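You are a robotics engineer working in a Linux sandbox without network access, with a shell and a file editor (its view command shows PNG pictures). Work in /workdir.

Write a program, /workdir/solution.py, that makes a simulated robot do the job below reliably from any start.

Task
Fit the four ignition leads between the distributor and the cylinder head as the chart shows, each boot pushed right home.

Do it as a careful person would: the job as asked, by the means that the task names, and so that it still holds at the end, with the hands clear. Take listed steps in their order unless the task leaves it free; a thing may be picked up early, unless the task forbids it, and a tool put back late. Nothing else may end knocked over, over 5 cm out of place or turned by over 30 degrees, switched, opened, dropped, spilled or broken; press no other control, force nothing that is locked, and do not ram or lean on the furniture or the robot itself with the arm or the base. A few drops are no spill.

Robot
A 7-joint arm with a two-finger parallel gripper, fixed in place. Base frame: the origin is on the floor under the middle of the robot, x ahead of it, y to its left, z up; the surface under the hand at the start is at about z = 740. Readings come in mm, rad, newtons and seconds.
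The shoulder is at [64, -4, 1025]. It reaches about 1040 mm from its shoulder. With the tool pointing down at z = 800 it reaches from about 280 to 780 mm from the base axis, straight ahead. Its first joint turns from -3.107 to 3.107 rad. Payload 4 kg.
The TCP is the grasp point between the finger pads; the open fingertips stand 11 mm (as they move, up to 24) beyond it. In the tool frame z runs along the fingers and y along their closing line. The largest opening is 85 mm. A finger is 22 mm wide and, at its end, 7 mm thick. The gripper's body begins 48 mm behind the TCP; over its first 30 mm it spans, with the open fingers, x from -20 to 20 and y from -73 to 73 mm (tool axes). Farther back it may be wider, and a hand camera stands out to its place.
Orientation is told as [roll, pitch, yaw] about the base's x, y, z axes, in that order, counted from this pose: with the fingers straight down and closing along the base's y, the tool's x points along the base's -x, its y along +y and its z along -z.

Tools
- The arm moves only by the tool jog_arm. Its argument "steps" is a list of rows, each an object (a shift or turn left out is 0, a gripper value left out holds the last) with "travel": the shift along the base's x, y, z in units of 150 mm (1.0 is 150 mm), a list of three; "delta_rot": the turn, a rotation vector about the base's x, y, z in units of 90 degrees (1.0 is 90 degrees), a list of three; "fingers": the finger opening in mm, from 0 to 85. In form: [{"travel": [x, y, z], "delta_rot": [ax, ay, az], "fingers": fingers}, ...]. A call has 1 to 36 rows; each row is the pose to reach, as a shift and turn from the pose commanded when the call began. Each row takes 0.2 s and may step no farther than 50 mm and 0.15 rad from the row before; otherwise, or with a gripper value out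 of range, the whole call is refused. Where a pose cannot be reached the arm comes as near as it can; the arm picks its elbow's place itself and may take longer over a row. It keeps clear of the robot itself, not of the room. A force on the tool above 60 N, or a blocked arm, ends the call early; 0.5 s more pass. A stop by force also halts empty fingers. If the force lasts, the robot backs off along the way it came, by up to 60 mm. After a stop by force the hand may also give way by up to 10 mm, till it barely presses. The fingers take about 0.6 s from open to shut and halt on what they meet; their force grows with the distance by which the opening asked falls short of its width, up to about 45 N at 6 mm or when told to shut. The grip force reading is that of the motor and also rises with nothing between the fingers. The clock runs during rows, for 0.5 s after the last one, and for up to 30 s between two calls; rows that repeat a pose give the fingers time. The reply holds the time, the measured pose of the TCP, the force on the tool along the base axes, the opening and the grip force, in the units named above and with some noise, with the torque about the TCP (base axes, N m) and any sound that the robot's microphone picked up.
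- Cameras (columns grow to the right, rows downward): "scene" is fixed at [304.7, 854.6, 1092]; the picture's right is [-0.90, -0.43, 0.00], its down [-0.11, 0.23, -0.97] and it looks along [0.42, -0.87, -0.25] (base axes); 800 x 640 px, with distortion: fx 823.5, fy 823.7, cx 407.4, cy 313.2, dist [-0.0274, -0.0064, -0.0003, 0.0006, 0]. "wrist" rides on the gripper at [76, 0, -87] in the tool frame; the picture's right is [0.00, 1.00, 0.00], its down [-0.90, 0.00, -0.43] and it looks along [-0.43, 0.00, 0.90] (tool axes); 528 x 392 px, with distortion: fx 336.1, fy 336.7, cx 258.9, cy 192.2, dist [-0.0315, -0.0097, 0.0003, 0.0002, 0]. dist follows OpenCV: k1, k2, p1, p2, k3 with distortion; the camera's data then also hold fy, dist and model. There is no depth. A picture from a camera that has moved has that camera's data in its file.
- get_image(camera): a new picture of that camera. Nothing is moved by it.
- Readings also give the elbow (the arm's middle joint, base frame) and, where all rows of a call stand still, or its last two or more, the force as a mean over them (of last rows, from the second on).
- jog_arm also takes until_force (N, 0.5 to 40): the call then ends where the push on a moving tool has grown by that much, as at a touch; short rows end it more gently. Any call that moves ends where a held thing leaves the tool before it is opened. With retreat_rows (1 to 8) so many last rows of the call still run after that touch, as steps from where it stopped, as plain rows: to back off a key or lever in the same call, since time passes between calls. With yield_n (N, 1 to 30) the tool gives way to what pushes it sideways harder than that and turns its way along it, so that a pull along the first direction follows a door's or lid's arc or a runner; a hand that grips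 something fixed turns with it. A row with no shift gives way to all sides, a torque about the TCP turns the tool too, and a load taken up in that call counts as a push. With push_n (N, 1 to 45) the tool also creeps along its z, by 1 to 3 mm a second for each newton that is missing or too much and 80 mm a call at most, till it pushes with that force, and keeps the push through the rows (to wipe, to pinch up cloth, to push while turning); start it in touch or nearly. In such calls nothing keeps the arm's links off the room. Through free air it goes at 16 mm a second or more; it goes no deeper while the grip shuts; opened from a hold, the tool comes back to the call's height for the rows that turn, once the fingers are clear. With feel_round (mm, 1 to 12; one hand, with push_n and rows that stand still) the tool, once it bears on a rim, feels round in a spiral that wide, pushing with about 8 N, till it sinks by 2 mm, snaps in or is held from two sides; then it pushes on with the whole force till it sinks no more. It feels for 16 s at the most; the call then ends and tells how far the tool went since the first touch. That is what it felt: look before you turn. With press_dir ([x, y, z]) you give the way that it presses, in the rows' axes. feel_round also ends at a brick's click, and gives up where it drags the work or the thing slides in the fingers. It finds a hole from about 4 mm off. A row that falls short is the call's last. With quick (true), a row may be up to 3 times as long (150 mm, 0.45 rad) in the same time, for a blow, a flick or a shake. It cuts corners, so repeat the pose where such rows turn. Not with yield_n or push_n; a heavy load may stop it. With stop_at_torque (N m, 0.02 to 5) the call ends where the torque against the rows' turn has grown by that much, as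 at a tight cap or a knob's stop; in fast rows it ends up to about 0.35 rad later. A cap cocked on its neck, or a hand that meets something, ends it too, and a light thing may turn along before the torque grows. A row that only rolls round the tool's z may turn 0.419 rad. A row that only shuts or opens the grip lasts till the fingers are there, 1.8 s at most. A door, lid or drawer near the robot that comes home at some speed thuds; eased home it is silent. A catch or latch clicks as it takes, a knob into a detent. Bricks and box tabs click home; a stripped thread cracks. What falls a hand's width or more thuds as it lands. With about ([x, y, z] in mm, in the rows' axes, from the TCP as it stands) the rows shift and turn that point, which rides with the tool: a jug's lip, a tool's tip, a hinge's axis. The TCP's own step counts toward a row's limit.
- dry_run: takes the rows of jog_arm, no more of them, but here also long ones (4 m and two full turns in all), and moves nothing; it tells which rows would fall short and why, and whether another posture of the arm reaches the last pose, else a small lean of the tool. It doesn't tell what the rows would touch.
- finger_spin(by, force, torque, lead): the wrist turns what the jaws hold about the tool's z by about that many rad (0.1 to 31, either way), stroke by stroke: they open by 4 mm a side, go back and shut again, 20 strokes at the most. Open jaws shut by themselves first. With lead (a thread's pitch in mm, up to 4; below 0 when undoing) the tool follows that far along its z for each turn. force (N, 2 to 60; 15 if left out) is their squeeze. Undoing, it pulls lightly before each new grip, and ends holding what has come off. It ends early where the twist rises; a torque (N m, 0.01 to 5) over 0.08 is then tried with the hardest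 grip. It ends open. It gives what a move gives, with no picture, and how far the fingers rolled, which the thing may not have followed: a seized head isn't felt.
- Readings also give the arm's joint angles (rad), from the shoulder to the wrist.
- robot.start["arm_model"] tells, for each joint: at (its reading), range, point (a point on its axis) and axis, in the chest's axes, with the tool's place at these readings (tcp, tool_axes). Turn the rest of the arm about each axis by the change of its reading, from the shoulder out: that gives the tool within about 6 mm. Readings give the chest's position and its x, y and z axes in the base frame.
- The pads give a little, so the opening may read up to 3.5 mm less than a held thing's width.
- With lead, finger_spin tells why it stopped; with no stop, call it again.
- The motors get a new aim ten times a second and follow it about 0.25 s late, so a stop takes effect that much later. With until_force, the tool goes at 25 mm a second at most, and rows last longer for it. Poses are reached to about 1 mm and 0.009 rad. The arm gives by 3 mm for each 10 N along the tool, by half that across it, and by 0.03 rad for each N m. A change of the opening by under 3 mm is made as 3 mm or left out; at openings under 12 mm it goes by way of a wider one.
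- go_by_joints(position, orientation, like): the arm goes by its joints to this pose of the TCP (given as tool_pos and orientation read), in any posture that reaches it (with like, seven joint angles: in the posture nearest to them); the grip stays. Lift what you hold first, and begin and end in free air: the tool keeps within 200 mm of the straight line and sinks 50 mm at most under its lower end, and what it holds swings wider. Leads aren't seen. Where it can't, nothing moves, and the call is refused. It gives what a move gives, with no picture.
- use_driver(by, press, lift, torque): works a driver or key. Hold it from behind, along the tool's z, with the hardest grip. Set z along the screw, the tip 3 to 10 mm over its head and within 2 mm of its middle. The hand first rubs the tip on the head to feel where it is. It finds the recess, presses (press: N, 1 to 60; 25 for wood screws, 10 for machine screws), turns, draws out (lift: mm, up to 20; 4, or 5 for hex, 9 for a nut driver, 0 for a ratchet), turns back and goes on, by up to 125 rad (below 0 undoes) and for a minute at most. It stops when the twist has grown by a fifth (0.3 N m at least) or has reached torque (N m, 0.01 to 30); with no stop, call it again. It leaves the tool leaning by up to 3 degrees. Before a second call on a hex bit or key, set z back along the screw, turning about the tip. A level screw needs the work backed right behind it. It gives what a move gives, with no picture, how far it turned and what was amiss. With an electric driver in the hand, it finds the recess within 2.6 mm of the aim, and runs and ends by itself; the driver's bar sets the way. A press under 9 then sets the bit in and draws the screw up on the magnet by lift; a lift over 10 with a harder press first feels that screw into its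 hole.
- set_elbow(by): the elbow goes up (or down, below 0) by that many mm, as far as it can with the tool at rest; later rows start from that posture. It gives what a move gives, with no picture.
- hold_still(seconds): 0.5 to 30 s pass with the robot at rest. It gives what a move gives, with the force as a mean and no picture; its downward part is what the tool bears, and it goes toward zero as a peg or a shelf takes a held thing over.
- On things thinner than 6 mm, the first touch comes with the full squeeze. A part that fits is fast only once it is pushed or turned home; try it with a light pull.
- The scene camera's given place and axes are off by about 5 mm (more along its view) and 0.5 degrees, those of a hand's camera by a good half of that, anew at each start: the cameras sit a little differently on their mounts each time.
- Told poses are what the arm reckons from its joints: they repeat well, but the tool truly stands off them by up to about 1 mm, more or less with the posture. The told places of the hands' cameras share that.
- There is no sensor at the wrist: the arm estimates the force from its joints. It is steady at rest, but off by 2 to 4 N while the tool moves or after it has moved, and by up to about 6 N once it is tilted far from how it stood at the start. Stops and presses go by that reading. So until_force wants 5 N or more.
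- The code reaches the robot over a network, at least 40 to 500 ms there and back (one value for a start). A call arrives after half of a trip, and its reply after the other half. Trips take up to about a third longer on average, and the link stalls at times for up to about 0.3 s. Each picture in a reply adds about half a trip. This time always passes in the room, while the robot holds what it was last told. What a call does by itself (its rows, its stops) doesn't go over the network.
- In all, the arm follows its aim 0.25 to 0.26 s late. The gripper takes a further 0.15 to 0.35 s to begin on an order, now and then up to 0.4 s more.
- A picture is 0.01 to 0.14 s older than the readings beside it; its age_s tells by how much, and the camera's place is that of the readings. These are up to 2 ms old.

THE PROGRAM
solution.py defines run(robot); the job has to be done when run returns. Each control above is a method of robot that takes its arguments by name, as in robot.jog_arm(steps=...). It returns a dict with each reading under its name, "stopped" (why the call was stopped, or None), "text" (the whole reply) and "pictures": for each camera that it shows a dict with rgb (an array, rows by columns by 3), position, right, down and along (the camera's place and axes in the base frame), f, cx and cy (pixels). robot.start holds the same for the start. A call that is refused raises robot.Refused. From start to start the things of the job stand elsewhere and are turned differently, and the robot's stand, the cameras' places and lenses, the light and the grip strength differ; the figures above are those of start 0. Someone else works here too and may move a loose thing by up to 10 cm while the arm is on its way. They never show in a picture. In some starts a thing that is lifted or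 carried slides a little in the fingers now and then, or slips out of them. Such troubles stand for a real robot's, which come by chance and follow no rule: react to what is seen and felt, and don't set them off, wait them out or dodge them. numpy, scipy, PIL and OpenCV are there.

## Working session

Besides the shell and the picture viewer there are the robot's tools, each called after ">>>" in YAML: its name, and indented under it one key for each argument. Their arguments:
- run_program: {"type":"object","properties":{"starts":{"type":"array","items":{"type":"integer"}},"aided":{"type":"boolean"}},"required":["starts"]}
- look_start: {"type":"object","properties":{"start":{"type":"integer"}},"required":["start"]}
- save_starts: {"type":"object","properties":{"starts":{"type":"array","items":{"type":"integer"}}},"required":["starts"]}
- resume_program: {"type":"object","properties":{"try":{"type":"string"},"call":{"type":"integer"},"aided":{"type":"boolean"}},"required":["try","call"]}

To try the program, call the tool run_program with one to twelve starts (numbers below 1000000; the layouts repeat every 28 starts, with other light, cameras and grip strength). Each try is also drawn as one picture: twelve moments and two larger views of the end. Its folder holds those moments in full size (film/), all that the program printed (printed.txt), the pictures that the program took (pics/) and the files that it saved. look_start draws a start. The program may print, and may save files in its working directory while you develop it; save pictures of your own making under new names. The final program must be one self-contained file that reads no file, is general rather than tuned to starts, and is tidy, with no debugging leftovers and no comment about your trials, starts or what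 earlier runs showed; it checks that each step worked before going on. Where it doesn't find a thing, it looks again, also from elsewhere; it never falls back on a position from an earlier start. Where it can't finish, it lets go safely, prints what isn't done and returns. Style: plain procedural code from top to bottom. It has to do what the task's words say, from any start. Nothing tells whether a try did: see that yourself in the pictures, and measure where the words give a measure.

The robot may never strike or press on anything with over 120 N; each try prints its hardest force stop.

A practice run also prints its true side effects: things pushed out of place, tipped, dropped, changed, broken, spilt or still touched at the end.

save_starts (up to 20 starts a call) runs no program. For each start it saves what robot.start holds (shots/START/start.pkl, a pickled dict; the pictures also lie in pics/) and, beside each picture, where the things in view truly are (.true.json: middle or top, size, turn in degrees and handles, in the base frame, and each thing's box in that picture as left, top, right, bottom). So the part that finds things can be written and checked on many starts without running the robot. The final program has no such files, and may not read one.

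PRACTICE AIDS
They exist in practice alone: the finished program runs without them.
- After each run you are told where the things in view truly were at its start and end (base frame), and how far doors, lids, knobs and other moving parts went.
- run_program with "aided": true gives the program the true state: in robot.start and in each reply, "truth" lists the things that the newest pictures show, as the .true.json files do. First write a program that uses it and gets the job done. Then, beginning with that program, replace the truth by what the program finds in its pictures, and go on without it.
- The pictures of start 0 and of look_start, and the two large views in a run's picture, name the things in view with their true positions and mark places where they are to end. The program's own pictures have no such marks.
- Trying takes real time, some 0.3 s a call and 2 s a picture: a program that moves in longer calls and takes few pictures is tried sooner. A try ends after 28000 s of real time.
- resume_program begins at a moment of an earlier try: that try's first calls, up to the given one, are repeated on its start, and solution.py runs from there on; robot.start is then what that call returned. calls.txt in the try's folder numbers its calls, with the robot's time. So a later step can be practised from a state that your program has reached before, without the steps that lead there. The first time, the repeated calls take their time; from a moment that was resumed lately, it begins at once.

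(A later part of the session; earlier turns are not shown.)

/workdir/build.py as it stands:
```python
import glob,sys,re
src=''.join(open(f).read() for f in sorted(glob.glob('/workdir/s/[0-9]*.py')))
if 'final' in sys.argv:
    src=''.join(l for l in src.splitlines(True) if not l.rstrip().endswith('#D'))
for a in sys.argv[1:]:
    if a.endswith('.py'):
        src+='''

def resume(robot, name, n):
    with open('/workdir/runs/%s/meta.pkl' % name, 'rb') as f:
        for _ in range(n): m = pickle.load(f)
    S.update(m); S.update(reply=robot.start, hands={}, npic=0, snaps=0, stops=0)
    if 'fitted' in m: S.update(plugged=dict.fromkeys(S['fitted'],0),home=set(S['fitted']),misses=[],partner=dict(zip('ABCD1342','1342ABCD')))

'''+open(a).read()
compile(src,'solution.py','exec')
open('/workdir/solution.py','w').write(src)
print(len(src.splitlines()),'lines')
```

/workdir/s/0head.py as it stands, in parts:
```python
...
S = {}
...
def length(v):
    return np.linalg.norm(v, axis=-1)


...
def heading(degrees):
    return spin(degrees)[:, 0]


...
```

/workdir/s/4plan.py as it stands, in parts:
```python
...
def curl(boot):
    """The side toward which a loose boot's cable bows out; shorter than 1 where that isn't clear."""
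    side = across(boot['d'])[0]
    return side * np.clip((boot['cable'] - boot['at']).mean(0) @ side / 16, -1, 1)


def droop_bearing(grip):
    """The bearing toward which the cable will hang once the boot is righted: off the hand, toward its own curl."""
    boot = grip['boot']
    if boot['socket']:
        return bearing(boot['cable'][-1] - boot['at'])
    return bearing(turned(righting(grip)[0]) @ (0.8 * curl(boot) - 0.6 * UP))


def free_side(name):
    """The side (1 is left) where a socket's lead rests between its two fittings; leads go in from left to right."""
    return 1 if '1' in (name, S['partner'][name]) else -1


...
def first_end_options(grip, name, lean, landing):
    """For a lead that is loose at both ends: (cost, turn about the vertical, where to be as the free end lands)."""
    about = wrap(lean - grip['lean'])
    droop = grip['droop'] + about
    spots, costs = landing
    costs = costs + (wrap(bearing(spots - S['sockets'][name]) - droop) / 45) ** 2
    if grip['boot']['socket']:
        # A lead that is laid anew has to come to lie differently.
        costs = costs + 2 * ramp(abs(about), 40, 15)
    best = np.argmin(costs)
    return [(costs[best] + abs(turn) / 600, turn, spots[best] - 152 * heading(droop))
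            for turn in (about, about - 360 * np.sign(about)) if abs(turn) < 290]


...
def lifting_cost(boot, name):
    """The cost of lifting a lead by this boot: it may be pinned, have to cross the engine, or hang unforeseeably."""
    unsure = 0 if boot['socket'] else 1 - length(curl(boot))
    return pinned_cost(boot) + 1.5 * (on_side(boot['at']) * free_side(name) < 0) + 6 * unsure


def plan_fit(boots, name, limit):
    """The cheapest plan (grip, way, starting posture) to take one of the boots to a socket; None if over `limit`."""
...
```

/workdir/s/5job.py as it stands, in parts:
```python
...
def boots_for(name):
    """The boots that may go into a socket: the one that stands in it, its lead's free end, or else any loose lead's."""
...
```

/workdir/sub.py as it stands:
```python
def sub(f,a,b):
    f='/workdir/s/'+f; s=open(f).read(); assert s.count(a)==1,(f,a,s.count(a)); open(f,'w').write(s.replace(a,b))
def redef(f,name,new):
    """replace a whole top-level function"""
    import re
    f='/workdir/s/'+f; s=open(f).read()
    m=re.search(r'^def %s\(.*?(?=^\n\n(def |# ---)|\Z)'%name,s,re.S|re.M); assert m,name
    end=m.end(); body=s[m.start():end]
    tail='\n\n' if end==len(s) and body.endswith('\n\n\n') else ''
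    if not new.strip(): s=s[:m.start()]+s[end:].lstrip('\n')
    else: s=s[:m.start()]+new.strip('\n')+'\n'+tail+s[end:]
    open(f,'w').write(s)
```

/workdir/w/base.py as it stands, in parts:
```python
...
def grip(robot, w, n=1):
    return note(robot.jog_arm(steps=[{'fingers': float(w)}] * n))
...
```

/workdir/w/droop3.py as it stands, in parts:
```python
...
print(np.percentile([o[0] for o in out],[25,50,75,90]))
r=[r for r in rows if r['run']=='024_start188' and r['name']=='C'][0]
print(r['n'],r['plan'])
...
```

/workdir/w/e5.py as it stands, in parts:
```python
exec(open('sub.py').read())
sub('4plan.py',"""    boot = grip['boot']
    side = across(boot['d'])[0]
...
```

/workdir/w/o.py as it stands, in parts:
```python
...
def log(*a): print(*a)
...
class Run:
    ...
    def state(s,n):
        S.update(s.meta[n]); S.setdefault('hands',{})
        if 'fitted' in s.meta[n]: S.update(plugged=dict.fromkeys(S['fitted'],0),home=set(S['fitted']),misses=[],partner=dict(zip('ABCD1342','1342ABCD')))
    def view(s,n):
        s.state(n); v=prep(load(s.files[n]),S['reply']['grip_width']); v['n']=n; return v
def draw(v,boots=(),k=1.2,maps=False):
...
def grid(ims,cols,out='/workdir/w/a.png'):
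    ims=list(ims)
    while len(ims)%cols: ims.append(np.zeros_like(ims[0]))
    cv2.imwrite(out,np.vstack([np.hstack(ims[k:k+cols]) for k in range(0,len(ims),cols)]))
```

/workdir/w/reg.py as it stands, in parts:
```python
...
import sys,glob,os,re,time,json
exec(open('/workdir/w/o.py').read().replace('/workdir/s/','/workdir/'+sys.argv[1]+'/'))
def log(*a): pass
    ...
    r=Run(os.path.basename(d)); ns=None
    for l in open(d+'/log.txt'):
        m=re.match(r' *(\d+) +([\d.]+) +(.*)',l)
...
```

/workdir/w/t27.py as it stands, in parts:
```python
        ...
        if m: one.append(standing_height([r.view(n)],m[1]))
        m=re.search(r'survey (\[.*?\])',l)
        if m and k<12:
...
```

```bash
cd /workdir && cat > w/r6.py <<'E'
exec(open('/workdir/w/o.py').read())
for run,n in (('024_start188',95),('024_start187',None),('021_start115',None),('021_start118',None)):
    r=Run(run)
    if n is None:
        import re
        L=open(r.dir+'/log.txt').read(); k=L.index('===== C 1'); n=eval(re.findall(r'survey (\[.*?\])',L[:k])[-1])[-1]+1
    r.state(n); S['misses']=[]
    print(run)
    for b in boots_for('C'):
        print(b['at']-S['origin'],b['d'],length(curl(b)),lifting_cost(b,'C'))
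        plan_fit([b],'C',20)
r=Run('024_start188')
grid([draw(r.view(n),k=1) for n in (88,89,90)],3)
E
python3 w/r6.py | cut -c1-160
```

```text
024_start188
[-64.24 241.18   6.5 ] [-1.    0.04 -0.04] 0.7023978819784036 3.2856127081295785
plan C 64 42 ('kind (90, True, 5.8) w 28 grip 1.40 static 13.74 carry 0.00 strain 5.09 about 33 swing [ 626. -241.  740.] lean 210', array([530.98, 351.58, 746.
[213.51 188.87   6.5 ] [ 0.91 -0.41 -0.06] 0.022365131045531363 7.365809213726812
plan C 181 24 ('kind (35, False, 5.8) w 28 grip 0.45 static 9.58 carry 0.01 strain 0.92 about 174 swing [540. -15. 740.] lean 150', array([808.73, 299.27, 746.5
024_start187
[226.87 199.03   7.97] [ 0.98 -0.19  0.03] 0.9999999999999999 1.5000000000000007
plan C 156 27 ('kind (35, False, 5.8) w 28 grip 0.40 static 2.23 carry 0.00 strain 1.79 about 176 swing [513.  25. 740.] lean 165', array([771.83, 308.86, 747.9
[-61.39 243.85   6.5 ] [-0.99  0.11 -0.01] 1.0 1.5
plan C 80 41 ('kind (75, True, 5.8) w 28 grip 0.90 static 8.19 carry 0.00 strain 3.64 about 96 swing [ 536. -187.  740.] lean 270', array([483.57, 353.68, 746.5
021_start115
[-63.45 242.49   6.5 ] [-1.    0.09 -0.02] 1.0 1.5
plan C 80 41 ('kind (75, True, 5.8) w 28 grip 0.90 static 9.71 carry 0.00 strain 1.25 about 80 swing [ 509. -266.  740.] lean 255', array([481.  , 302.12, 746.5
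[230.22 217.99   6.5 ] [ 0.99 -0.1  -0.02] 0.9999999999999999 1.5000000000000007
plan C 179 21 ('kind (35, False, 5.8) w 28 grip 0.44 static 3.05 carry 0.00 strain 0.79 about 156 swing [534. -19. 740.] lean 150', array([774.67, 277.63, 746.5
021_start118
[216.51 179.82   6.5 ] [ 0.95 -0.3  -0.03] 1.0 1.5
plan C 224 41 ('kind (35, False, 5.8) w 28 grip 0.40 static 2.63 carry 0.00 strain 1.25 about -147 swing [550.  -2. 740.] lean 195', array([811.32, 289.88, 746.
[-63.3  243.34   6.5 ] [-0.99  0.16 -0.04] 1.0 1.5
plan C 64 47 ('kind (90, True, 5.8) w 28 grip 1.40 static 13.34 carry 0.00 strain 5.86 about 39 swing [ 652. -246.  740.] lean 210', array([531.51, 353.41, 746.
```

View /workdir/w/a.png

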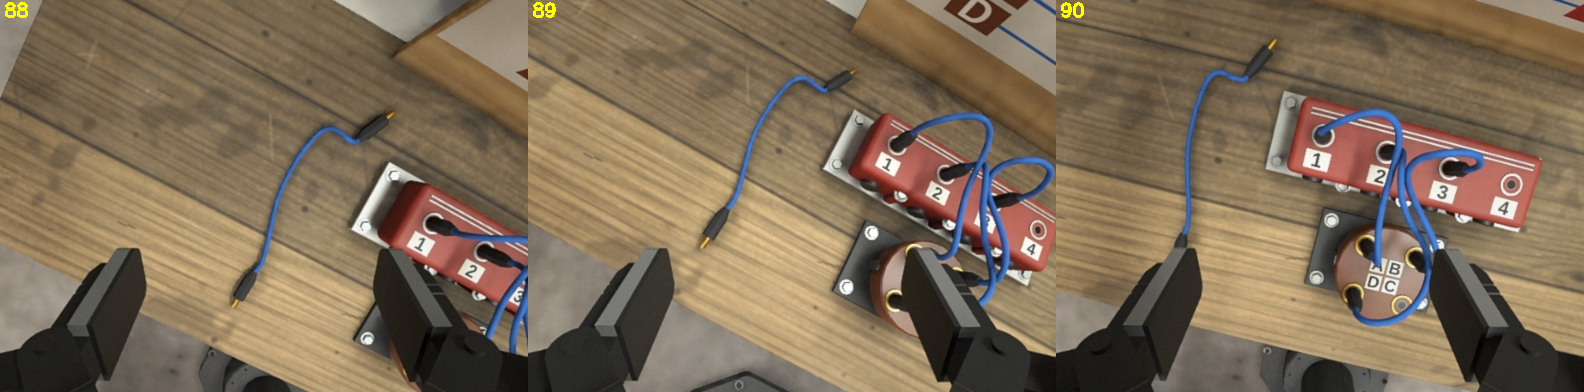

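```bash
cd /workdir && python3 - <<'E'
exec(open('sub.py').read())
sub('4plan.py','''def droop_bearing(grip):''','''def hang_doubt(boot):
    """How unsure it is, from 0 to 1, which way the lead will hang from this boot."""
    return 0.7 if boot['socket'] else 1 - length(curl(boot))


def droop_bearing(grip):''')
sub('4plan.py','''    unsure = 0 if boot['socket'] else 1 - length(curl(boot))
''','')
sub('4plan.py','+ 6 * unsure','+ 2 * hang_doubt(boot)')
sub('4plan.py','''    return [(costs[best] + abs(turn) / 600, turn, spots[best] - 152 * heading(droop))
            for turn in (about, about - 360 * np.sign(about)) if abs(turn) < 290]''','''    margin = 90 * hang_doubt(grip['boot']) * heading(S['yaw'] + 90 * free_side(name))
    return [(costs[best] + abs(turn) / 600, turn, spots[best] + margin - 152 * heading(droop))
            for turn in (about, about - 360 * np.sign(about)) if abs(turn) < 290]''')
E
python3 w/r6.py | cut -c1-160 | head -5; python3 build.py
```

```text
024_start188
[-64.24 241.18   6.5 ] [-1.    0.04 -0.04] 0.7023978819784036 2.095204236043193
plan C 64 42 ('kind (90, True, 5.8) w 28 grip 1.40 static 12.55 carry 0.00 strain 5.49 about 33 swing [ 626. -267.  740.] lean 210', array([530.98, 351.58, 746.
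[213.51 188.87   6.5 ] [ 0.91 -0.41 -0.06] 0.022365131045531363 3.455269737908937
plan C 202 22 ('kind (35, False, 5.8) w 28 grip 0.45 static 5.67 carry 0.01 strain 0.88 about 174 swing [ 540. -103.  740.] lean 150', array([808.73, 299.27, 74
1658 lines
```

>>> run_program:
  starts: [216,48,76]
  aided: true

```text
start 216: the program ran to its end; ended at 3525 s after 1795 calls; force stops 0; side effects: none; picture: runs/028_start216/film.png
truly, at the start (base frame, mm): ignition lead middle [683.0, 235.0, 755.0]; ignition lead boot middle [539.0, 221.0, 747.0], turned 89.0 degrees; ignition lead boot middle [807.0, 215.0, 748.0], turned 76.0 degrees; ignition lead middle [648.0, 402.0, 744.0]; ignition lead boot middle [519.0, 366.0, 747.0], turned 95.0 degrees; ignition lead boot middle [782.0, 391.0, 747.0], turned 95.0 degrees; ignition lead middle [658.0, -68.0, 744.0]; ignition lead boot middle [534.0, -17.0, 747.0], turned 78.0 degrees; ignition lead middle [731.0, -234.0, 744.0]; ignition lead boot middle [596.0, -240.0, 747.0], turned 103.0 degrees; ignition lead boot middle [853.0, -179.0, 747.0], turned 103.0 degrees
truly, at the end (base frame, mm): ignition lead middle [629.0, 34.0, 869.0]; ignition lead boot middle [723.0, 8.0, 815.0], turned -121.0 degrees; ignition lead boot middle [567.0, 82.0, 809.0], turned 156.0 degrees; ignition lead middle [697.0, 164.0, 867.0]; ignition lead boot middle [724.0, 212.0, 815.0], turned -127.0 degrees; ignition lead boot middle [623.0, 138.0, 809.0], turned -38.0 degrees; ignition lead middle [641.0, 123.0, 862.0]; ignition lead boot middle [567.0, 138.0, 809.0], turned -6.0 degrees; ignition lead boot middle [724.0, 144.0, 815.0], turned -115.0 degrees; ignition lead middle [690.0, 102.0,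 871.0]; ignition lead boot middle [623.0, 82.0, 809.0], turned 68.0 degrees; ignition lead boot middle [724.0, 76.0, 815.0], turned -107.0 degrees
Lead A-1 is fitted.
Lead B-3 is fitted.
Lead C-4 is fitted.
Lead D-2 is fitted.

start 48: the program ran to its end; ended at 1235 s after 647 calls; force stops 0; side effects: none; picture: runs/028_start48/film.png
truly, at the start (base frame, mm): ignition lead middle [683.0, 235.0, 755.0]; ignition lead boot middle [539.0, 221.0, 747.0], turned 89.0 degrees; ignition lead boot middle [808.0, 214.0, 748.0], turned 76.0 degrees; ignition lead middle [648.0, 402.0, 744.0]; ignition lead boot middle [519.0, 366.0, 747.0], turned 95.0 degrees; ignition lead boot middle [782.0, 390.0, 747.0], turned 95.0 degrees; ignition lead middle [658.0, -68.0, 744.0]; ignition lead boot middle [534.0, -17.0, 747.0], turned 78.0 degrees; ignition lead middle [731.0, -234.0, 744.0]; ignition lead boot middle [596.0, -240.0, 747.0], turned 103.0 degrees; ignition lead boot middle [853.0, -179.0, 747.0], turned 103.0 degrees
truly, at the end (base frame, mm): ignition lead middle [633.0, 32.0, 870.0]; ignition lead boot middle [724.0, 8.0, 815.0], turned 177.0 degrees; ignition lead boot middle [567.0, 82.0, 809.0], turned -164.0 degrees; ignition lead middle [696.0, 164.0, 866.0]; ignition lead boot middle [724.0, 212.0, 815.0], turned -128.0 degrees; ignition lead boot middle [623.0, 138.0, 809.0], turned -39.0 degrees; ignition lead middle [642.0, 123.0, 862.0]; ignition lead boot middle [567.0, 138.0, 809.0], turned -7.0 degrees; ignition lead boot middle [724.0, 143.0, 815.0], turned -115.0 degrees; ignition lead middle [690.0, 102.0, 872.0]; ignition lead boot middle [623.0, 82.0, 809.0], turned 68.0 degrees; ignition lead boot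 middle [724.0, 76.0, 815.0], turned -108.0 degrees
Lead A-1 is fitted.
Lead B-3 is fitted.
Lead C-4 is fitted.
Lead D-2 is fitted.

start 76: the program ran to its end; ended at 1515 s after 799 calls; force stops 0; side effects: none; picture: runs/028_start76/film.png
truly, at the start (base frame, mm): ignition lead middle [683.0, 235.0, 755.0]; ignition lead boot middle [539.0, 221.0, 747.0], turned 89.0 degrees; ignition lead boot middle [808.0, 214.0, 748.0], turned 76.0 degrees; ignition lead middle [648.0, 402.0, 744.0]; ignition lead boot middle [519.0, 366.0, 747.0], turned 95.0 degrees; ignition lead boot middle [782.0, 390.0, 747.0], turned 95.0 degrees; ignition lead middle [658.0, -68.0, 744.0]; ignition lead boot middle [534.0, -17.0, 747.0], turned 78.0 degrees; ignition lead boot middle [792.0, -71.0, 747.0], turned 78.0 degrees; ignition lead middle [731.0, -234.0, 744.0]; ignition lead boot middle [596.0, -240.0, 747.0], turned 103.0 degrees; ignition lead boot middle [853.0, -179.0, 747.0], turned 103.0 degrees
truly, at the end (base frame, mm): ignition lead middle [630.0, 35.0, 868.0]; ignition lead boot middle [724.0, 8.0, 815.0], turned -176.0 degrees; ignition lead boot middle [567.0, 82.0, 809.0], turned 154.0 degrees; ignition lead middle [697.0, 164.0, 866.0]; ignition lead boot middle [724.0, 212.0, 815.0], turned -128.0 degrees; ignition lead boot middle [623.0, 138.0, 809.0], turned -38.0 degrees; ignition lead middle [641.0, 122.0, 861.0]; ignition lead boot middle [567.0, 138.0, 809.0], turned -7.0 degrees; ignition lead boot middle [724.0, 143.0, 815.0], turned -114.0 degrees; ignition lead middle [690.0, 102.0, 874.0]; ignition lead boot middle [623.0, 82.0, 809.0], turned 69.0 degrees; ignition lead boot middle [724.0, 76.0, 815.0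], turned -111.0 degrees
Lead A-1 is fitted.
Lead B-3 is fitted.
Lead C-4 is fitted.
Lead D-2 is fitted.
```

```bash
cd /workdir && python3 w/sm.py 028 | sed -E 's/[0-9]+N//g; s/  +/ /g' | sed -E 's/\| A.*\| 3@[0-9]+//' ; for r in 028_start216 028_start76 028_start48; do echo $r; awk '/===== C/{p=1} p' runs/$r/log.txt | grep -E "=====|plan [C4]|  [0-9] None|measure|pre |jog: [^N]|seated|short" | sed -E "s/, array\(\[[^]]*\]\)\)$//; s/array//; s/  +/ /g; s/ERR.*//" | cut -c1-175 | head -70; done
```

```text
028_start48 1229.2 s 4 fitted  k35/11=2 | C@464 NOPLAN SHIFT | C@503 k35/6=5 | 4@571 k35/11=1 
028_start76 1507.4 s 4 fitted  k35/11=2 | C@477 NOPLAN SHIFT | C@516 k35/6=8 | 4@586 NOPLAN | 4@608 NOPLAN | 4@630 NOPLAN | C@652 k55/11=4 <pop@675> | 4@723 k35/6=1 
028_start216 3516.7 s 4 fitted  k35/11=2 | C@504 NOPLAN SHIFT | C@543 k35/6=7 | 4@612 NOPLAN | 4@634 NOPLAN | 4@656 NOPLAN | C@678 k75f/11=2 | 4@710 NOPLAN | 4@740 NOPLAN | 4@762 NOPLAN | C@784 k65/11=4 | 4@832 NOPLAN | 4@854 NOPLAN | 4@876 NOPLAN | C@898 k75f/11=2 <pop@920> <stopped in row 2: the arm was blocked (h@961> STUCK h-1.5 | 4@1000 k55/6=3 short4@1017 short5@1018 | 4@1045 k45/6=5 | C@1116 k45/11=1 | C@1147 k55/6=2 | C@1177 k75f/6=4 <stopped in row 2: the arm was blocked; t@1205> <stopped in row 2: the force on the tool @1206> | C@1238 k35/6=5 slid1.5 STUCK | 4@1329 k35/11=1 route1@1329 route1@1335 k35/11=2 <stopped in row 2: the arm was blocked; t@1369> STUCK | C@1394 k45/11=1 STUCK | 4@1460 k35/11=1 route1@1460 route1@1466 k25/11=1 <stopped in row 2: the arm was blocked; t@1502> STUCK | C@1527 k45/11=1 | C@1558 k55/6=2 | C@1588 k75f/6=4 <stopped in row 2: the arm was blocked; t@1616> <stopped in row 2: the force on the tool @1617> | C@1649 k45/6=6 STUCK | 4@1717 k35/11=1 route1@1717 route1@1723 k35/11=1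 STUCK short4@1766
028_start216
504 995.4 ===== C 0
504 995.4 plan C 76 0 None
543 1098.2 6 None [-64.84 244.01 9.92] [-1. 0.03 0.06] 0.92 50 0.31 [7] 
543 1098.2 7 None [209.39 186.26 6.74] [ 0.88 -0.47 -0.08] 0.82 50 0.31 [6] 
543 1098.2 ===== C 1
543 1098.2 plan C 179 19 ('kind (35, False, 5.8) w 28 grip 0.40 static 5.76 carry 0.01 strain 0.89 about 178 swing [ 527. -120. 740.] lean 150', ([804.28, 296.94, 746.74])
553 1126.3 measure [104, 105] q 0.73 [-0.12 -0.2 1.63] [ 0. -0.01 0.05] 0.54 [804.17 296.74 748.37] [ 0.88 -0.47 -0.03] 
553 1126.3 plan C 166 30 ('kind (35, False, 5.8) w 28 grip 0.42 static 5.79 carry 0.01 strain 1.16 about 178 swing [ 525. -122. 740.] lean 150', ([804.17, 296.74, 748.37])
558 1139.1 pre 106 [ 0.01 0.09 -0.49] [-0. -0. -0.02] 
590 1234.8 short [-1.87 0.5 -0.82] [-0. 0.01 0. ] [ 0.34 0.62 -0.28 2.09 1.45 0.69 0.79]
595 1243.5 seated C home 0.0
612 1271.2 7 None [ 82.18 -146.49 27.07] [ 0.16 -0.46 -0.87] 0.56 50 -1.00 [6] 
612 1271.2 ===== 4 0
612 1271.2 plan 4 669 251 None
634 1312.8 7 None [ 82.37 -146.31 27.61] [ 0.17 -0.46 -0.87] 0.50 50 -1.00 [6] 
634 1312.8 ===== 4 1
634 1312.8 plan 4 624 251 None
656 1356.0 7 None [ 82.3 -146.37 26.73] [ 0.16 -0.47 -0.87] 0.57 50 -1.00 [6] 
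656 1356.0 ===== 4 2
656 1356.0 plan 4 654 251 None
678 1399.1 7 None [ 82.43 -146.07 26.81] [ 0.17 -0.46 -0.87] 0.52 50 -1.00 [6] 
678 1399.1 ===== C 3
678 1399.1 plan C 2892 1 ('kind (75, True, 11.0) w 28 grip 0.50 static 2.00 carry 0.00 strain 0.15 about -45 swing [582. -33. 740.] lean 225', ([566.85, 82.72, 796.92])
687 1424.2 measure [136, 137] q 0.67 [ 0.91 -0.31 -1.77] [0.01 0.02 0. ] 0.40 [567.77 82.41 795.15] [ 0.01 0.02 -1. ] 
710 1467.2 7 None [ 82.7 -147.3 27.22] [ 0.18 -0.47 -0.86] 0.57 50 0.31 [6] 
710 1467.2 ===== 4 4
710 1467.2 plan 4 673 9 ('kind (35, False, 5.8) w 28 grip 0.40 static 1.00 carry 0.16 strain 0.36 about -1 swing 22.0 lean 270', ([677.59, -36.61, 767.22])
718 1488.1 measure [145, 146] q 0.80 [-0.49 1.06 -0.8 ] [-0.02 0.02 -0.02] 0.94 [677.1 -35.56 766.41] [ 0.16 -0.45 -0.88] 
718 1488.1 plan 4 641 251 None
740 1528.8 7 None [ 82.46 -146.3 27.12] [ 0.18 -0.46 -0.87] 0.29 49 -1.00 [6] 
740 1528.8 ===== 4 5
740 1528.8 plan 4 599 251 None
762 1569.6 7 None [ 82.27 -146.52 27.25] [ 0.16 -0.47 -0.87] 0.57 50 -1.00 [6] 
762 1569.6 ===== 4 6
762 1569.6 plan 4 616 251 None
784 1612.6 7 None [ 82.48 -146.34 27.11] [ 0.17 -0.46 -0.87] 0.55 50 -1.00 [6] 
784 1612.6 ===== C 7
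784 1612.6 plan C 2577 1 ('kind (65, False, 11.0) w 28 grip 2.10 static 3.60 carry 0.00 strain 0.15 about -45 swing [582. -33. 740.] lean 225', ([566.85, 82.72, 796.92])
795 1646.1 measure [168, 169] q 0.67 [ 0.66 -0.45 -1.77] [0.01 0.01 0. ] 0.39 [567.51 82.27 795.15] [ 0.01 0.01 -1. ] 
817 1682.5 7 None [ 82.32 -146.48 26.77] [ 0.16 -0.47 -0.87] 0.58 50 -1.00 [6] 
832 1708.3 7 None [ 82.28 -146.49 26.63] [ 0.16 -0.47 -0.87] 0.57 50 -1.00 [6] 
832 1708.3 ===== 4 0
832 1708.3 plan 4 673 251 None
854 1748.4 7 None [ 82.32 -146.45 27.03] [ 0.17 -0.46 -0.87] 0.53 50 -1.00 [6] 
854 1748.4 ===== 4 1
854 1748.4 plan 4 625 251 None
876 1790.0 7 None [ 82.19 -146.54 26.79] [ 0.16 -0.47 -0.87] 0.57 50 -1.00 [6] 
876 1790.0 ===== 4 2
876 1790.0 plan 4 663 251 None
898 1833.5 7 None [ 82.51 -146.44 27.1 ] [ 0.17 -0.46 -0.87] 0.53 50 -1.00 [6] 
898 1833.5 ===== C 3
898 1833.5 plan C 2898 1 ('kind (75, True, 11.0) w 28 grip 0.50 static 2.00 carry 0.00 strain 0.15 about -45 swing [583. -33. 740.] lean 225', ([566.85, 82.72, 796.92])
907 1858.3 measure [203, 204] q 0.67 [ 0.81 0.07 -1.74] [0.01 0.03 0. ] 0.40 [567.66 82.79 795.18] [ 0.01 0.03 -1. ] 
907 1858.3 plan C 3712 3 ('kind (75, True, 11.0) w 28 grip 0.50 static 2.01 carry 0.00 strain 0.15 about -46 swing [586. -33. 740.] lean 225', ([567.66, 82.79, 795.18])
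912 1867.1 pre 205 [-0.72 -0.86 0.32] [-0.03 -0.03 -0. ] 
961 1972.6 jog: stopped in row 2: the arm was blocked (hand on something outside); the commanded pose is now the measured one None [-4.3 -3.6 4.7]
983 2005.5 seated C home -1.5
1000 2033.5 7 None [ 70.93 -131.16 14.86] [ 0.18 -0.41 -0.89] 0.44 50 -1.00 [6] 
1000 2033.5 ===== 4 0
1000 2033.5 plan 4 229 33 ('kind (55, False, 5.8) w 21 grip 1.50 static 2.79 carry 1.26 strain 0.05 about 0 swing 21.0 lean 255', ([665.82, -20.48, 754.86])
1010 2060.2 measure [214, 215] q 0.70 [ 0.47 -0.45 -0.46] [0.02 0.01 0. ] 0.53 [666.29 -20.93 754.4 ] [ 0.2 -0.4 -0.89] 
1010 2060.2 plan 4 256 5 ('kind (55, False, 5.8) w 21 grip 1.50 static 2.73 carry 0.26 strain 0.05 about -2 swing 21.0 lean 255', ([666.29, -20.93, 754.4 ])
1015 2068.2 pre 216 [-0.22 0.04 0.03] [-0.01 0. -0. ] 
1017 2071.5 short [-0.87 -3.97 1.92] [ 0. -0. -0.01] [-0.4 0.92 -0.05 1.56 -0.96 0.77 -0.54]
1018 2073.1 short [ 1.23 5.12 -1.4 ] [0. 0. 0.01] [-0.42 0.9 -0.03 1.56 -0.93 0.81 -0.55]
1045 2117.5 7 None [ 71.09 -130.99 14.35] [ 0.21 -0.4 -0.89] 0.25 50 -1.00 [6] 
1045 2117.5 ===== 4 1
1045 2117.5 plan 4 232 41 ('kind (45, False, 5.8) w 28 grip 1.94 static 4.41 carry 1.91 strain 0.08 about 38 swing 21.0 lean 255', ([665.99, -20.31, 754.35])
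1055 2141.8 measure [225, 226] q 0.63 [ 0.23 -0.27 0.04] [-0.01 0.01 -0.01] 0.76 [666.22 -20.58 754.38] [ 0.2 -0.4 -0.9] 
1055 2141.8 plan 4 220 10 ('kind (45, False, 5.8) w 28 grip 1.96 static 4.45 carry 0.56 strain 0.08 about 39 swing 21.0 lean 255', ([666.22, -20.58, 754.38])
028_start76
477 866.8 ===== C 0
477 866.8 plan C 78 2 None
487 916.6 short [-1.09 -0.33 -2.28] [-0. -0. 0.01] [ 0.34 1.05 -0.61 1.25 0.64 1.01 2.1 ]
516 964.9 6 None [204.99 186.29 6.83] [ 0.86 -0.5 -0.07] 0.85 49 0.31 [7] 
516 964.9 7 None [-66.17 241.53 6.5 ] [-1. 0.02 -0.04] 0.80 49 0.31 [6] 
516 964.9 ===== C 1
516 964.9 plan C 207 41 ('kind (35, False, 5.8) w 28 grip 0.41 static 6.12 carry 0.00 strain 1.88 about -165 swing [ 520. -179. 740.] lean 165', ([800.26, 296.46, 746.83])
526 990.7 measure [95, 96] q 0.73 [-0.07 -0.56 1.8 ] [-0. -0.01 0.03] 0.59 [800.19 295.9 748.63] [ 0.86 -0.51 -0.04] 
526 990.7 plan C 151 36 ('kind (35, False, 5.8) w 28 grip 0.41 static 6.17 carry 0.00 strain 1.93 about -165 swing [ 521. -181. 740.] lean 165', ([800.19, 295.9 , 748.63])
531 1003.2 pre 97 [-0.13 -0.13 -0.5 ] [-0. -0. -0.02] 
563 1099.1 short [-2.53 -1.18 -1.54] [-0. 0.01 -0. ] [ 1. 0.67 0.79 2.27 -2.63 0.15 -1.22]
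568 1107.6 seated C home 0.0
586 1137.7 7 None [175.05 68.83 137.67] [0.72 0.63 0.28] 0.01 54 -1.00 [6] 
586 1137.7 ===== 4 0
586 1137.7 plan 4 1250 0 None
608 1174.3 7 None [73.46 -9.28 15.16] [ 0.03 -0.2 -0.98] 0.54 50 0.31 [6] 
608 1174.3 ===== 4 1
608 1174.3 plan 4 0 0 None
630 1209.2 7 None [152.08 65.35 154.23] [0.48 0.69 0.54] 0.00 52 -1.00 [6] 
630 1209.2 ===== 4 2
630 1209.2 plan 4 798 0 None
652 1246.2 7 None [173.78 59.97 138.06] [0.86 0.5 0.1 ] 0.01 53 -1.00 [6] 
652 1246.2 ===== C 3
652 1246.2 plan C 2958 23 ('kind (55, False, 11.0) w 28 grip 0.30 static 4.21 carry 0.00 strain 0.17 about -65 swing [542. -65. 740.] lean 225', ([567.29, 82.14, 796.46])
662 1275.3 measure [127, 128] q 0.67 [ 0.07 0.1 -0.62] [-0.01 0. 0. ] 0.79 [567.36 82.25 795.84] [-0.01 0. -1. ] 
662 1275.3 plan C 3848 25 ('kind (55, False, 11.0) w 28 grip 0.30 static 4.23 carry 0.00 strain 0.14 about -64 swing [539. -67. 740.] lean 225', ([567.36, 82.25, 795.84])
667 1288.9 pre 129 [-0.35 0.04 0.47] [-0.01 0.01 0. ] 
700 1355.8 short [-1.02 -1.74 0.77] [-0. 0.01 -0. ] [-0.74 0.86 -0.46 2.26 -1.99 0.62 0.09]
705 1364.6 seated C home -0.5
723 1391.7 7 None [ 70.64 -150.68 13.44] [ 0.18 -0.54 -0.82] 0.61 50 0.29 [6] 
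723 1391.7 ===== 4 0
723 1391.7 plan 4 623 5 ('kind (35, False, 5.8) w 28 grip 0.40 static 0.97 carry 0.07 strain 0.42 about 1 swing 26.0 lean 270', ([665.91, -40.51, 753.44])
731 1410.3 measure [138, 139] q 0.82 [0.63 0.19 0.1 ] [0.02 0. 0. ] 0.91 [666.54 -40.32 753.54] [ 0.2 -0.53 -0.82] 
731 1410.3 plan 4 729 5 ('kind (35, False, 5.8) w 28 grip 0.40 static 0.95 carry 0.07 strain 0.42 about -1 swing 26.0 lean 270', ([666.54, -40.32, 753.54])
736 1419.2 pre 140 [-0.36 0.19 -0.39] [-0. 0.01 -0.01] 
775 1472.8 seated 4 home -0.25
028_start48
464 856.1 ===== C 0
464 856.1 plan C 64 3 None
503 956.0 6 None [-60.88 244.99 6.61] [-0.99 0.17 -0. ] 0.92 50 0.30 [7] 
503 956.0 7 None [217.44 168.7 6.5 ] [ 0.92 -0.4 -0.04] 0.90 50 0.30 [6] 
503 956.0 ===== C 1
503 956.0 plan C 261 28 ('kind (35, False, 5.8) w 28 grip 0.48 static 4.18 carry 0.01 strain 0.89 about 173 swing [565. -24. 740.] lean 150', ([812.38, 278.29, 746.5 ])
513 984.8 measure [95, 96] q 0.67 [0.23 0.03 1.12] [-0. -0. 0.03] 0.92 [812.61 278.32 747.62] [ 0.91 -0.4 -0.02] 
513 984.8 plan C 160 30 ('kind (35, False, 5.8) w 28 grip 0.50 static 4.27 carry 0.01 strain 1.01 about 174 swing [561. -30. 740.] lean 150', ([812.61, 278.32, 747.62])
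518 996.8 pre 97 [-0.04 -0.12 -0.18] [-0. -0.01 -0.01] 
554 1088.2 seated C home 0.0
571 1114.6 7 None [124.61 -96.56 70.25] [ 0.4 -0.54 -0.75] 0.58 50 0.29 [6] 
571 1114.6 ===== 4 0
571 1114.6 plan 4 884 5 ('kind (35, False, 11.0) w 28 grip 0.00 static 0.40 carry 0.06 strain 0.29 about -37 swing -1.0 lean 270', ([719.54, 13.02, 810.25])
577 1131.2 measure [106, 107] q 0.81 [ 0.18 0.37 -0.2 ] [-0.01 0. -0.01] 0.92 [719.72 13.4 810.04] [ 0.39 -0.53 -0.75] 
577 1131.2 plan 4 956 5 ('kind (35, False, 11.0) w 28 grip 0.00 static 0.41 carry 0.06 strain 0.29 about -36 swing -1.0 lean 270', ([719.72, 13.4 , 810.04])
582 1140.4 pre 108 [-0.1 0.01 0.12] [ 0. 0.01 -0. ] 
617 1186.1 short [-2.43 -0.25 -2.88] [ 0. 0.01 -0. ] [-0.13 1.21 0.61 0.7 -1.11 1.66 -1.02]
622 1193.8 seated 4 home 0.0
```

```bash
cd /workdir && awk '$1>=912 && $1<=985 || $1>=1055 && $1<=1460' runs/028_start216/log.txt | grep -vE "  [0-9] [A-D1-4] \[|heights|survey|routes|gbj" | sed -E "s/, array\(\[[^]]*\]\)\)$//; s/array//; s/  +/ /g; s/yaw.*//" | cut -c1-150 | awk '!/push/ || (NR%2==0)'
```

```text
912 1867.1 pre 205 [-0.72 -0.86 0.32] [-0.03 -0.03 -0. ] ERR [ 0.15 -0.04 -0.5 ] tilt 1/0 
912 1867.1 match 0.86
914 1870.4 at [ 0.16 -0.35 0.64] [-2.5 0.9 0.4]
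915 1871.8 shut 15.1 40.1 [ 0.26 -0.45 0.54] [-2.2 0.8 0.5]
917 1873.1 hand 206 [-0.39 0.01 -0.35] [ 0.01 -0. 0.03] 15.1 ERR [ 0.49 -0.03 -0.51] tilt 1/0 
920 1877.4 jog: None pop [-3.3 1.7 -0.3]
925 1905.9 hand 207 [-0.56 0.75 -0.5 ] [ 0.01 -0.18 -0.01] 15.1 ERR [ 0.29 0.02 -0.76] tilt 0/0 
928 1910.3 push [-0. -0. -3.] [-0.1 0.1 0.7] sh [-0.08 -0.49 15.14] 15.1
930 1912.7 push [-0. -0. -3.] [-1.6 0.1 2.5] sh [-0.66 -0.35 10.27] 15.1
932 1915.1 push [-0.6 -0.01 -3. ] [-2.3 -0.8 8.9] sh [-0.72 -0.3 7.99] 15.1
934 1917.5 push [-0.88 -0.5 -3. ] [-0.3 -2.7 18. ] sh [-1.03 -0.54 7.43] 15.1
936 1920.0 push [-0.19 -0.74 -3. ] [-0.4 -2.6 28.9] sh [-1.1 -0.46 6.81] 15.1
938 1924.2 push wiggled [ 0.8 -1.5 32.6] sh [-1.06 -0.67 6.24]
940 1928.4 push wiggled [-1.2 -1.4 38.1] sh [-0.96 -0.8 5.98]
942 1932.6 push wiggled [ 0.1 -0.1 41.3] sh [-0.74 -0.8 5.64]
944 1936.8 push wiggled [ 1.5 1. 43.4] sh [ 0.11 -0.22 3.95]
946 1941.0 push wiggled [ 4.9 1.4 43.1] sh [ 1.14 -0.61 2.31]
948 1945.2 push wiggled [ 4.8 0.5 42.8] sh [ 1.84 -0.69 0.27]
950 1949.5 push wiggled [ 3.1 -1.1 42.5] sh [ 2.07 -0.96 -4.22]
952 1953.7 push wiggled [-1.2 -1.6 44.5] sh [ 2.15 -0.98 -4.3 ]
954 1957.9 push wiggled [-3.3 -2.2 46.3] sh [ 2.17 -0.89 -4.39]
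956 1962.2 push wiggled [-3.6 -0.5 47. ] sh [ 2.26 -0.92 -4.38]
958 1966.6 push wiggled [-3.3 0.4 47.7] sh [ 2.36 -1.02 -4.25]
960 1970.8 push wiggled [-4.8 0.5 48.6] sh [ 2.41 -1.01 -4.23]
961 1972.6 jog: stopped in row 2: the arm was blocked (hand on something outside); the commanded pose is now the measured one None [-4.3 -3.6 4.7]
961 1972.6 push [-1.65 0.16 -3. ] [-1.4 -2.9 2.7] sh [ 2.32 -0.71 -4.41] 15.9
962 1973.8 press C stuck [-1.3 0.2 -2.5]
966 1979.5 push [-0. -0. -3.] [ 0. -1.8 6.5] sh [ 0.11 -0.69 4.83] 15.1
968 1981.9 push [-0.48 -0.52 -3. ] [-1.6 -1.4 16.6] sh [ 0.04 -0.68 5.04] 15.1
970 1984.3 jog: None snap [-2.8 -0.7 22.8]
971 1985.5 push last [-2. -1.4 32.6] 1.5186447063111927
976 1993.5 press C home [2.1 2. 0.2]
983 2005.5 seated C home -1.5
1055 2141.8 measure [225, 226] q 0.63 [ 0.23 -0.27 0.04] [-0.01 0.01 -0.01] 0.76 [666.22 -20.58 754.38] [ 0.2 -0.4 -0.9] ERR [0.66 0.58 0.04] tilt 26/
1055 2141.8 match 0.88
1055 2141.8 match 0.75
1055 2141.8 plan 4 220 10 ('kind (45, False, 5.8) w 28 grip 1.96 static 4.45 carry 0.56 strain 0.08 about 39 swing 21.0 lean 255', ([666.22, -20.58, 7
1060 2149.9 pre 227 [-0.02 0.1 0.07] [ 0. -0. 0.] ERR [0.64 0.73 0.09] tilt 27/26 
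1060 2149.9 match 0.80
1062 2153.2 at [ 0.38 -0.41 -0.22] [-3.2 -1.5 1. ]
1063 2154.8 shut 14.8 39.0 [ 0.28 -0.51 -0.12] [-3.1 -1.6 1.2]
1065 2156.0 hand 228 [-0.01 0.38 -0.01] [ 0. 0. -0.] 14.8 ERR [-0.1 0.38 0.3 ] tilt 26/26 
1069 2168.5 hand 229 [0.02 0.01 0.01] [ 0. 0. -0.] 14.8 ERR [-0.41 0.43 0.65] tilt 0/0 
1072 2172.6 push [-0. -0. -3.] [ 0.3 -0.7 0.3] sh [-0.15 -0.01 14.99] 14.8
1074 2175.0 push [-0. -0. -3.] [ 0.2 -0.4 3.5] sh [ 0.16 0.16 10.91] 14.8
1076 2177.4 push [-0.08 -0.14 -3. ] [-0.5 -2.1 8.2] sh [ 0.64 -0.06 9.14] 14.8
1078 2179.8 push [-0.05 -0.57 -3. ] [-0.9 -1.5 10.5] sh [ 0.28 -0.17 5.96] 14.8
1080 2182.2 push [-0.5 -0.59 -3. ] [-2.2 -1.5 17.3] sh [ 0.38 -0.27 4.81] 14.8
1082 2184.7 push [-0.67 -0.48 -3. ] [-0.3 0. 21.2] sh [ 0.29 -0.58 2.51] 14.8
1083 2185.8 jog: None snap [-3.5 0.9 22.2]
1083 2185.8 push [-0.39 -0.24 -3. ] [-0.4 -0.1 22.5] sh [ 0.39 -0.28 0.01] 14.8
1085 2190.1 push final [-4. -0.6 31.2] -0.14743142138797793
1091 2197.5 press 4 home [2.3 0.6 1.4]
1098 2208.6 seated 4 home -0.75
1116 2236.9 ===== C 0
1116 2236.9 plan C 2326 12 ('kind (45, False, 11.0) w 28 grip 0.03 static 0.08 carry 0.00 strain 0.69 about -5 swing 0.0 lean 165', ([566.85, 82.72, 7
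1125 2262.5 match 0.61
1125 2262.5 match 0.23
1125 2262.5 match 0.63
1125 2262.5 match 0.26
1125 2262.5 match 0.60
1125 2262.5 match 0.28
1125 2262.5 match 0.51
1125 2262.5 match 0.27
1125 2262.5 match 0.39
1125 2262.5 match 0.22
1125 2262.5 match 0.39
1125 2262.5 match 0.19
1125 2262.5 match 0.33
1125 2262.5 match 0.16
1125 2262.5 measure [236, 237] q 0.67 [ 0.2 -1.28 -2.19] [-0.02 -0.01 0. ] 0.44 [567.05 81.45 796.73] [-0.02 -0.01 -1. ] ERR [ 0.29 -0.48 0.73] tilt 1
1125 2262.5 match 0.73
1125 2262.5 match 0.22
1147 2300.3 ===== C 1
1147 2300.3 plan C 2032 3 ('kind (55, False, 5.8) w 28 grip 2.22 static 2.25 carry 0.06 strain 0.07 about -0 swing 0.0 lean 150', ([566.85, 82.72, 796
1155 2323.4 match 0.67
1155 2323.4 match 0.24
1155 2323.4 match 0.67
1155 2323.4 match 0.26
1155 2323.4 match 0.64
1155 2323.4 match 0.29
1155 2323.4 match 0.55
1155 2323.4 match 0.27
1155 2323.4 match 0.43
1155 2323.4 match 0.25
1155 2323.4 match 0.40
1155 2323.4 match 0.18
1155 2323.4 match 0.38
1155 2323.4 match 0.16
1155 2323.4 measure [245, 246] q 0.58 [-0.88 0.03 -3.75] [-0.05 0. 0. ] 0.31 [565.97 82.76 797.17] [-0.05 0. -1. ] ERR [-0.44 0.73 1.16] tilt 3/1 
1155 2323.4 match 0.66
1155 2323.4 match 0.28
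1177 2359.9 ===== C 2
1177 2359.9 plan C 1826 6 ('kind (35, False, 5.8) w 28 grip 4.06 static 4.07 carry 0.00 strain 0.06 about 15 swing 0.0 lean 165', ([566.85, 82.72, 796
1186 2384.1 match 0.61
1186 2384.1 match 0.19
1186 2384.1 match 0.64
1186 2384.1 match 0.27
1186 2384.1 match 0.59
1186 2384.1 match 0.26
1186 2384.1 match 0.50
1186 2384.1 match 0.27
1186 2384.1 match 0.40
1186 2384.1 match 0.26
1186 2384.1 match 0.40
1186 2384.1 match 0.19
1186 2384.1 match 0.34
1186 2384.1 match 0.15
1186 2384.1 measure [254, 255] q 0.67 [ 0.65 -1.07 -2.42] [-0.02 -0.01 0. ] 0.45 [567.5 81.66 796.5 ] [-0.02 -0.01 -1. ] ERR [ 0.74 -0.25 0.49] tilt 1
1186 2384.1 match 0.73
1186 2384.1 match 0.36
1186 2384.1 plan C 2371 19 ('kind (75, True, 5.8) w 28 grip 2.40 static 4.26 carry 0.00 strain 0.14 about -16 swing -0.0 lean 225', ([567.5 , 81.66, 7
1194 2403.5 pre 256 [-0.85 -0.5 0.12] [-0.01 -0.01 0. ] ERR [ 0.03 -0.6 0.61] tilt 2/1 
1194 2403.5 match 0.82
1196 2406.8 at [-0.03 0.19 -0.46] [-3.1 -0.3 0.4]
1197 2408.2 shut 15.9 39.9 [ 0.17 -0.11 -0.26] [-2.7 -0.8 0.6]
1199 2409.4 hand 257 [-0.98 -0.04 -0.83] [ 0.01 0.13 -0.01] 15.9 ERR [ 0.19 -0.7 0.59] tilt 2/1 
1205 2417.7 jog: stopped in row 2: the arm was blocked; the commanded pose is now the measured one None [-0.2 -0.1 -1.3]
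1206 2419.0 jog: stopped in row 2: the force on the tool changed by as much as was asked; the commanded pose now lies on the row's line, as far along 
1208 2420.5 short [-1.15 -1.57 -1.74] [-0. 0.01 -0.01] [-0.96 1.26 -0.65 1.93 1.95 -0.7 -0.26]
1238 2473.7 ===== C 3
1238 2473.7 plan C 1870 3 ('kind (75, True, 5.8) w 28 grip 3.90 static 3.90 carry 0.59 strain 0.10 about -0 swing 0.0 lean 150', ([566.85, 82.72, 798.
1249 2503.8 match 0.59
1249 2503.8 match 0.31
1249 2503.8 match 0.67
1249 2503.8 match 0.40
1249 2503.8 match 0.57
1249 2503.8 match 0.32
1249 2503.8 match 0.48
1249 2503.8 match 0.27
1249 2503.8 match 0.38
1249 2503.8 match 0.23
1249 2503.8 match 0.36
1249 2503.8 match 0.24
1249 2503.8 match 0.28
1249 2503.8 match 0.25
1249 2503.8 measure [266, 267] q 0.67 [ 0.32 0.1 -2.26] [-0. 0.04 0. ] 0.48 [567.17 82.83 796.67] [-0. 0.04 -1. ] ERR [ 0.21 1.27 -0.35] tilt 2/2 
1249 2503.8 match 0.74
1249 2503.8 match 0.44
1249 2503.8 plan C 2464 2 ('kind (35, False, 5.8) w 28 grip 5.19 static 5.19 carry 0.00 strain 0.06 about 10 swing 0.0 lean 165', ([567.17, 82.83, 796
1257 2524.9 pre 268 [-0.14 -0.56 0.62] [ 0. -0.01 -0. ] ERR [0.07 0.86 0.28] tilt 2/2 
1257 2524.9 match 0.55
1259 2528.2 at [-0.39 0.56 0.19] [-1.2 0.4 0.8]
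1260 2529.6 shut 15.9 39.8 [-0.39 0.66 0.39] [-1. 0.7 1.6]
1262 2530.9 hand 269 [-0.1 1.48 -0.07] [ 0. -0. -0.] 15.9 ERR [0.21 1.15 0.28] tilt 2/2 
1263 2532.6 push [-0. -0. -3.] [-2.9 0.2 7. ] sh [ 0.38 -0.17 0.3 ] 15.9
1265 2535.1 push [-1.21 0.02 -3. ] [-4.3 -0.2 16.7] sh [ 0.41 -0.16 0.3 ] 15.9
1267 2537.5 push [-1.27 -0.18 -3. ] [-1.8 -0.3 24.4] sh [ 0.32 -0.31 -0.47] 15.9
1269 2539.9 push [-0.72 -0.11 -3. ] [-3.1 -0.2 33.4] sh [ 0.43 -0.3 -0.61] 15.9
1271 2544.1 push [-0.98 -0.1 -3. ] [-2.4 -0.5 37.8] sh [ 0.74 -0.23 -0.68] 15.9
1273 2548.3 push [-0.97 -0.15 -3. ] [-2.9 -0.1 42.8] sh [ 0.97 -0.14 -0.84] 15.9
1275 2552.5 push [-1.06 -0.09 -3. ] [-2. -0.4 47.3] sh [ 1.05 -0.03 -0.91] 15.9
1277 2556.7 push [-0.93 -0.13 -3. ] [-1.5 -0.4 51.3] sh [ 1.32 0.02 -1.13] 15.9
1284 2567.5 press C stuck [5.7 0.7 2.2]
1286 2571.3 short [-3.59 0. -0.65] [-0. 0.01 -0.01] [ 0.23 0.6 -0.36 2.15 1.59 0.66 0.74]
1291 2580.2 seated C stuck 0.25
1329 2642.9 ===== 4 0
1329 2642.9 plan 4 1066 4 ('kind (35, False, 11.0) w 28 grip 0.00 static 1.07 carry 0.06 strain 0.31 about -0 swing 0.0 lean 270', ([723.81, 8.5 , 802
1340 2675.5 match 0.64
1340 2675.5 match 0.75
1340 2675.5 match 0.42
1340 2675.5 match 0.68
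1340 2675.5 match 0.41
1340 2675.5 match 0.53
1340 2675.5 match 0.35
1340 2675.5 match 0.48
1340 2675.5 match 0.29
1340 2675.5 match 0.46
1340 2675.5 match 0.28
1340 2675.5 match 0.44
1340 2675.5 match 0.26
1340 2675.5 match 0.38
1340 2675.5 measure [283, 284] q 0.67 [-0.14 0.01 -0.22] [0.02 0.01 0. ] 0.33 [723.67 8.51 802.54] [ 0.02 0.01 -1. ] ERR [-0.54 0.41 0.54] tilt 1/1 
1340 2675.5 match 0.67
1340 2675.5 match 0.76
1340 2675.5 plan 4 1372 9 ('kind (35, False, 11.0) w 28 grip 0.00 static 1.24 carry 0.06 strain 0.31 about 6 swing 0.0 lean 270', ([723.67, 8.51, 802.
1345 2684.2 pre 285 [-0.02 -0.17 -0.18] [-0. -0.01 -0. ] ERR [-0.53 0.34 0.36] tilt 1/1 
1345 2684.2 match 0.67
1347 2687.5 at [ 0.15 -0.45 0.39] [-2.6 -0.2 0.2]
1348 2688.9 shut 15.7 40.2 [ 0.25 -0.55 0.59] [-2.3 0. 0.4]
1350 2690.2 hand 286 [0.11 0. 0.06] [ 0.01 0. -0.01] 15.7 ERR [-0.22 0.31 0.36] tilt 1/1 
1351 2691.9 push [-0. -0. -3.] [-4.2 0.1 4.3] sh [ 0.17 -0.14 -0.37] 15.1
1353 2694.3 push [-1.54 0.01 -3. ] [-3.6 -0.2 11.7] sh [ 0.13 -0.18 -0.44] 15.1
1355 2696.7 push [-1.23 -0.06 -3. ] [-1.1 -0.4 18.1] sh [ 0.15 -0.17 -0.37] 15.1
1357 2699.1 push [-0.26 -0.15 -3. ] [-0.7 -0.5 25.1] sh [ 0.11 -0.19 -0.33] 15.1
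1359 2701.5 push [-0.63 -0.19 -3. ] [-2.5 0.2 32.5] sh [ 0.12 -0.21 -0.45] 15.7
1361 2705.7 push [-0.82 -0.05 -3. ] [-2.4 -0.5 36.3] sh [ 0.19 -0.24 -0.6 ] 15.7
1363 2709.9 push [-0.89 -0.13 -3. ] [-2.5 0.1 39.7] sh [ 0.26 0.01 -1.07] 15.1
1365 2714.2 push [-0.94 -0.04 -3. ] [-0.1 0. 41.7] sh [ 0.24 0.18 -1.35] 15.1
1367 2718.4 push [-0.49 -0.02 -3. ] [-2.8 -0.6 45.5] sh [ 0.3 0.2 -1.42] 15.1
1369 2723.1 jog: stopped in row 2: the arm was blocked; the commanded pose is now the measured one None [-6.2 -0.2 2.6]
1370 2724.3 press 4 stuck [-2.6 -0.2 0.2]
1377 2735.5 seated 4 stuck -0.25
1394 2762.8 ===== C 0
1394 2762.8 plan C 2383 11 ('kind (45, False, 11.0) w 28 grip 0.04 static 0.08 carry 0.00 strain 0.69 about -5 swing 0.0 lean 165', ([566.85, 82.72, 7
1403 2789.3 match 0.65
1403 2789.3 match 0.36
1403 2789.3 match 0.69
1403 2789.3 match 0.38
1403 2789.3 match 0.64
1403 2789.3 match 0.37
1403 2789.3 match 0.54
1403 2789.3 match 0.30
1403 2789.3 match 0.45
1403 2789.3 match 0.22
1403 2789.3 match 0.43
1403 2789.3 match 0.18
1403 2789.3 match 0.38
1403 2789.3 match 0.15
1403 2789.3 measure [293, 294] q 0.67 [ 0.34 -1.04 -2.5 ] [-0. -0. 0.] 0.47 [567.2 81.68 796.42] [-0. -0. -1.] ERR [ 0.26 -0.29 0.42] tilt 0/0 
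1403 2789.3 match 0.73
1403 2789.3 match 0.37
1403 2789.3 plan C 2885 5 ('kind (45, False, 11.0) w 28 grip 0.02 static 0.05 carry 0.00 strain 0.46 about -2 swing -0.0 lean 165', ([567.2 , 81.68, 7
1410 2803.0 pre 295 [ 0.14 0.07 -0.04] [ 0. -0. 0.] ERR [ 0.39 -0.19 0.38] tilt 0/0 
1410 2803.0 match 0.50
1412 2806.2 at [-0.24 0.76 0.83] [-3.6 -0.8 1. ]
1413 2807.6 shut 15.7 40.1 [-0.34 0.66 0.93] [-3.7 -1.2 1.2]
1415 2808.9 hand 296 [0.05 0.17 0.03] [ 0. 0. -0.] 15.7 ERR [0.56 0.26 0.35] tilt 1/0 
1417 2811.8 push [-1.04 -0.36 -3. ] [-5.5 -1.4 11.9] sh [ 0.59 -0.59 -0.54] 15.7
1419 2814.2 push [-1.69 -0.51 -3. ] [-1.9 -0.5 21.1] sh [ 0.8 -0.82 -0.34] 15.7
1421 2816.6 push [-1.05 -0.22 -3. ] [-1.3 -0.5 30.3] sh [ 0.92 -0.91 -0.42] 15.7
1423 2820.8 push [-0.79 -0.21 -3. ] [-2.6 -1.3 36. ] sh [ 1.06 -0.94 -0.44] 15.7
1425 2825.0 push [-0.91 -0.36 -3. ] [-1.7 -1.1 40.1] sh [ 1.01 -0.6 -0.5 ] 15.7
1427 2829.2 push [-0.8 -0.4 -3. ] [-2.3 -0.4 44.9] sh [ 1.11 -0.61 -0.49] 15.7
1429 2833.5 push [-0.86 -0.28 -3. ] [-2.6 0. 50. ] sh [ 1.21 -0.62 -0.68] 15.7
1436 2844.2 press C stuck [4.7 1.2 1.7]
1438 2847.6 short [-3.49 -1.91 -0.2 ] [-0.01 0.01 0. ] [-0.09 0.83 -0.83 2.35 2.08 1.15 0.58]
1443 2856.8 seated C stuck -0.75
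1460 2884.8 ===== 4 0
1460 2884.8 plan 4 1031 4 ('kind (35, False, 11.0) w 28 grip 0.00 static 1.07 carry 0.06 strain 0.31 about -0 swing 0.0 lean 270', ([723.81, 8.5 , 802
```

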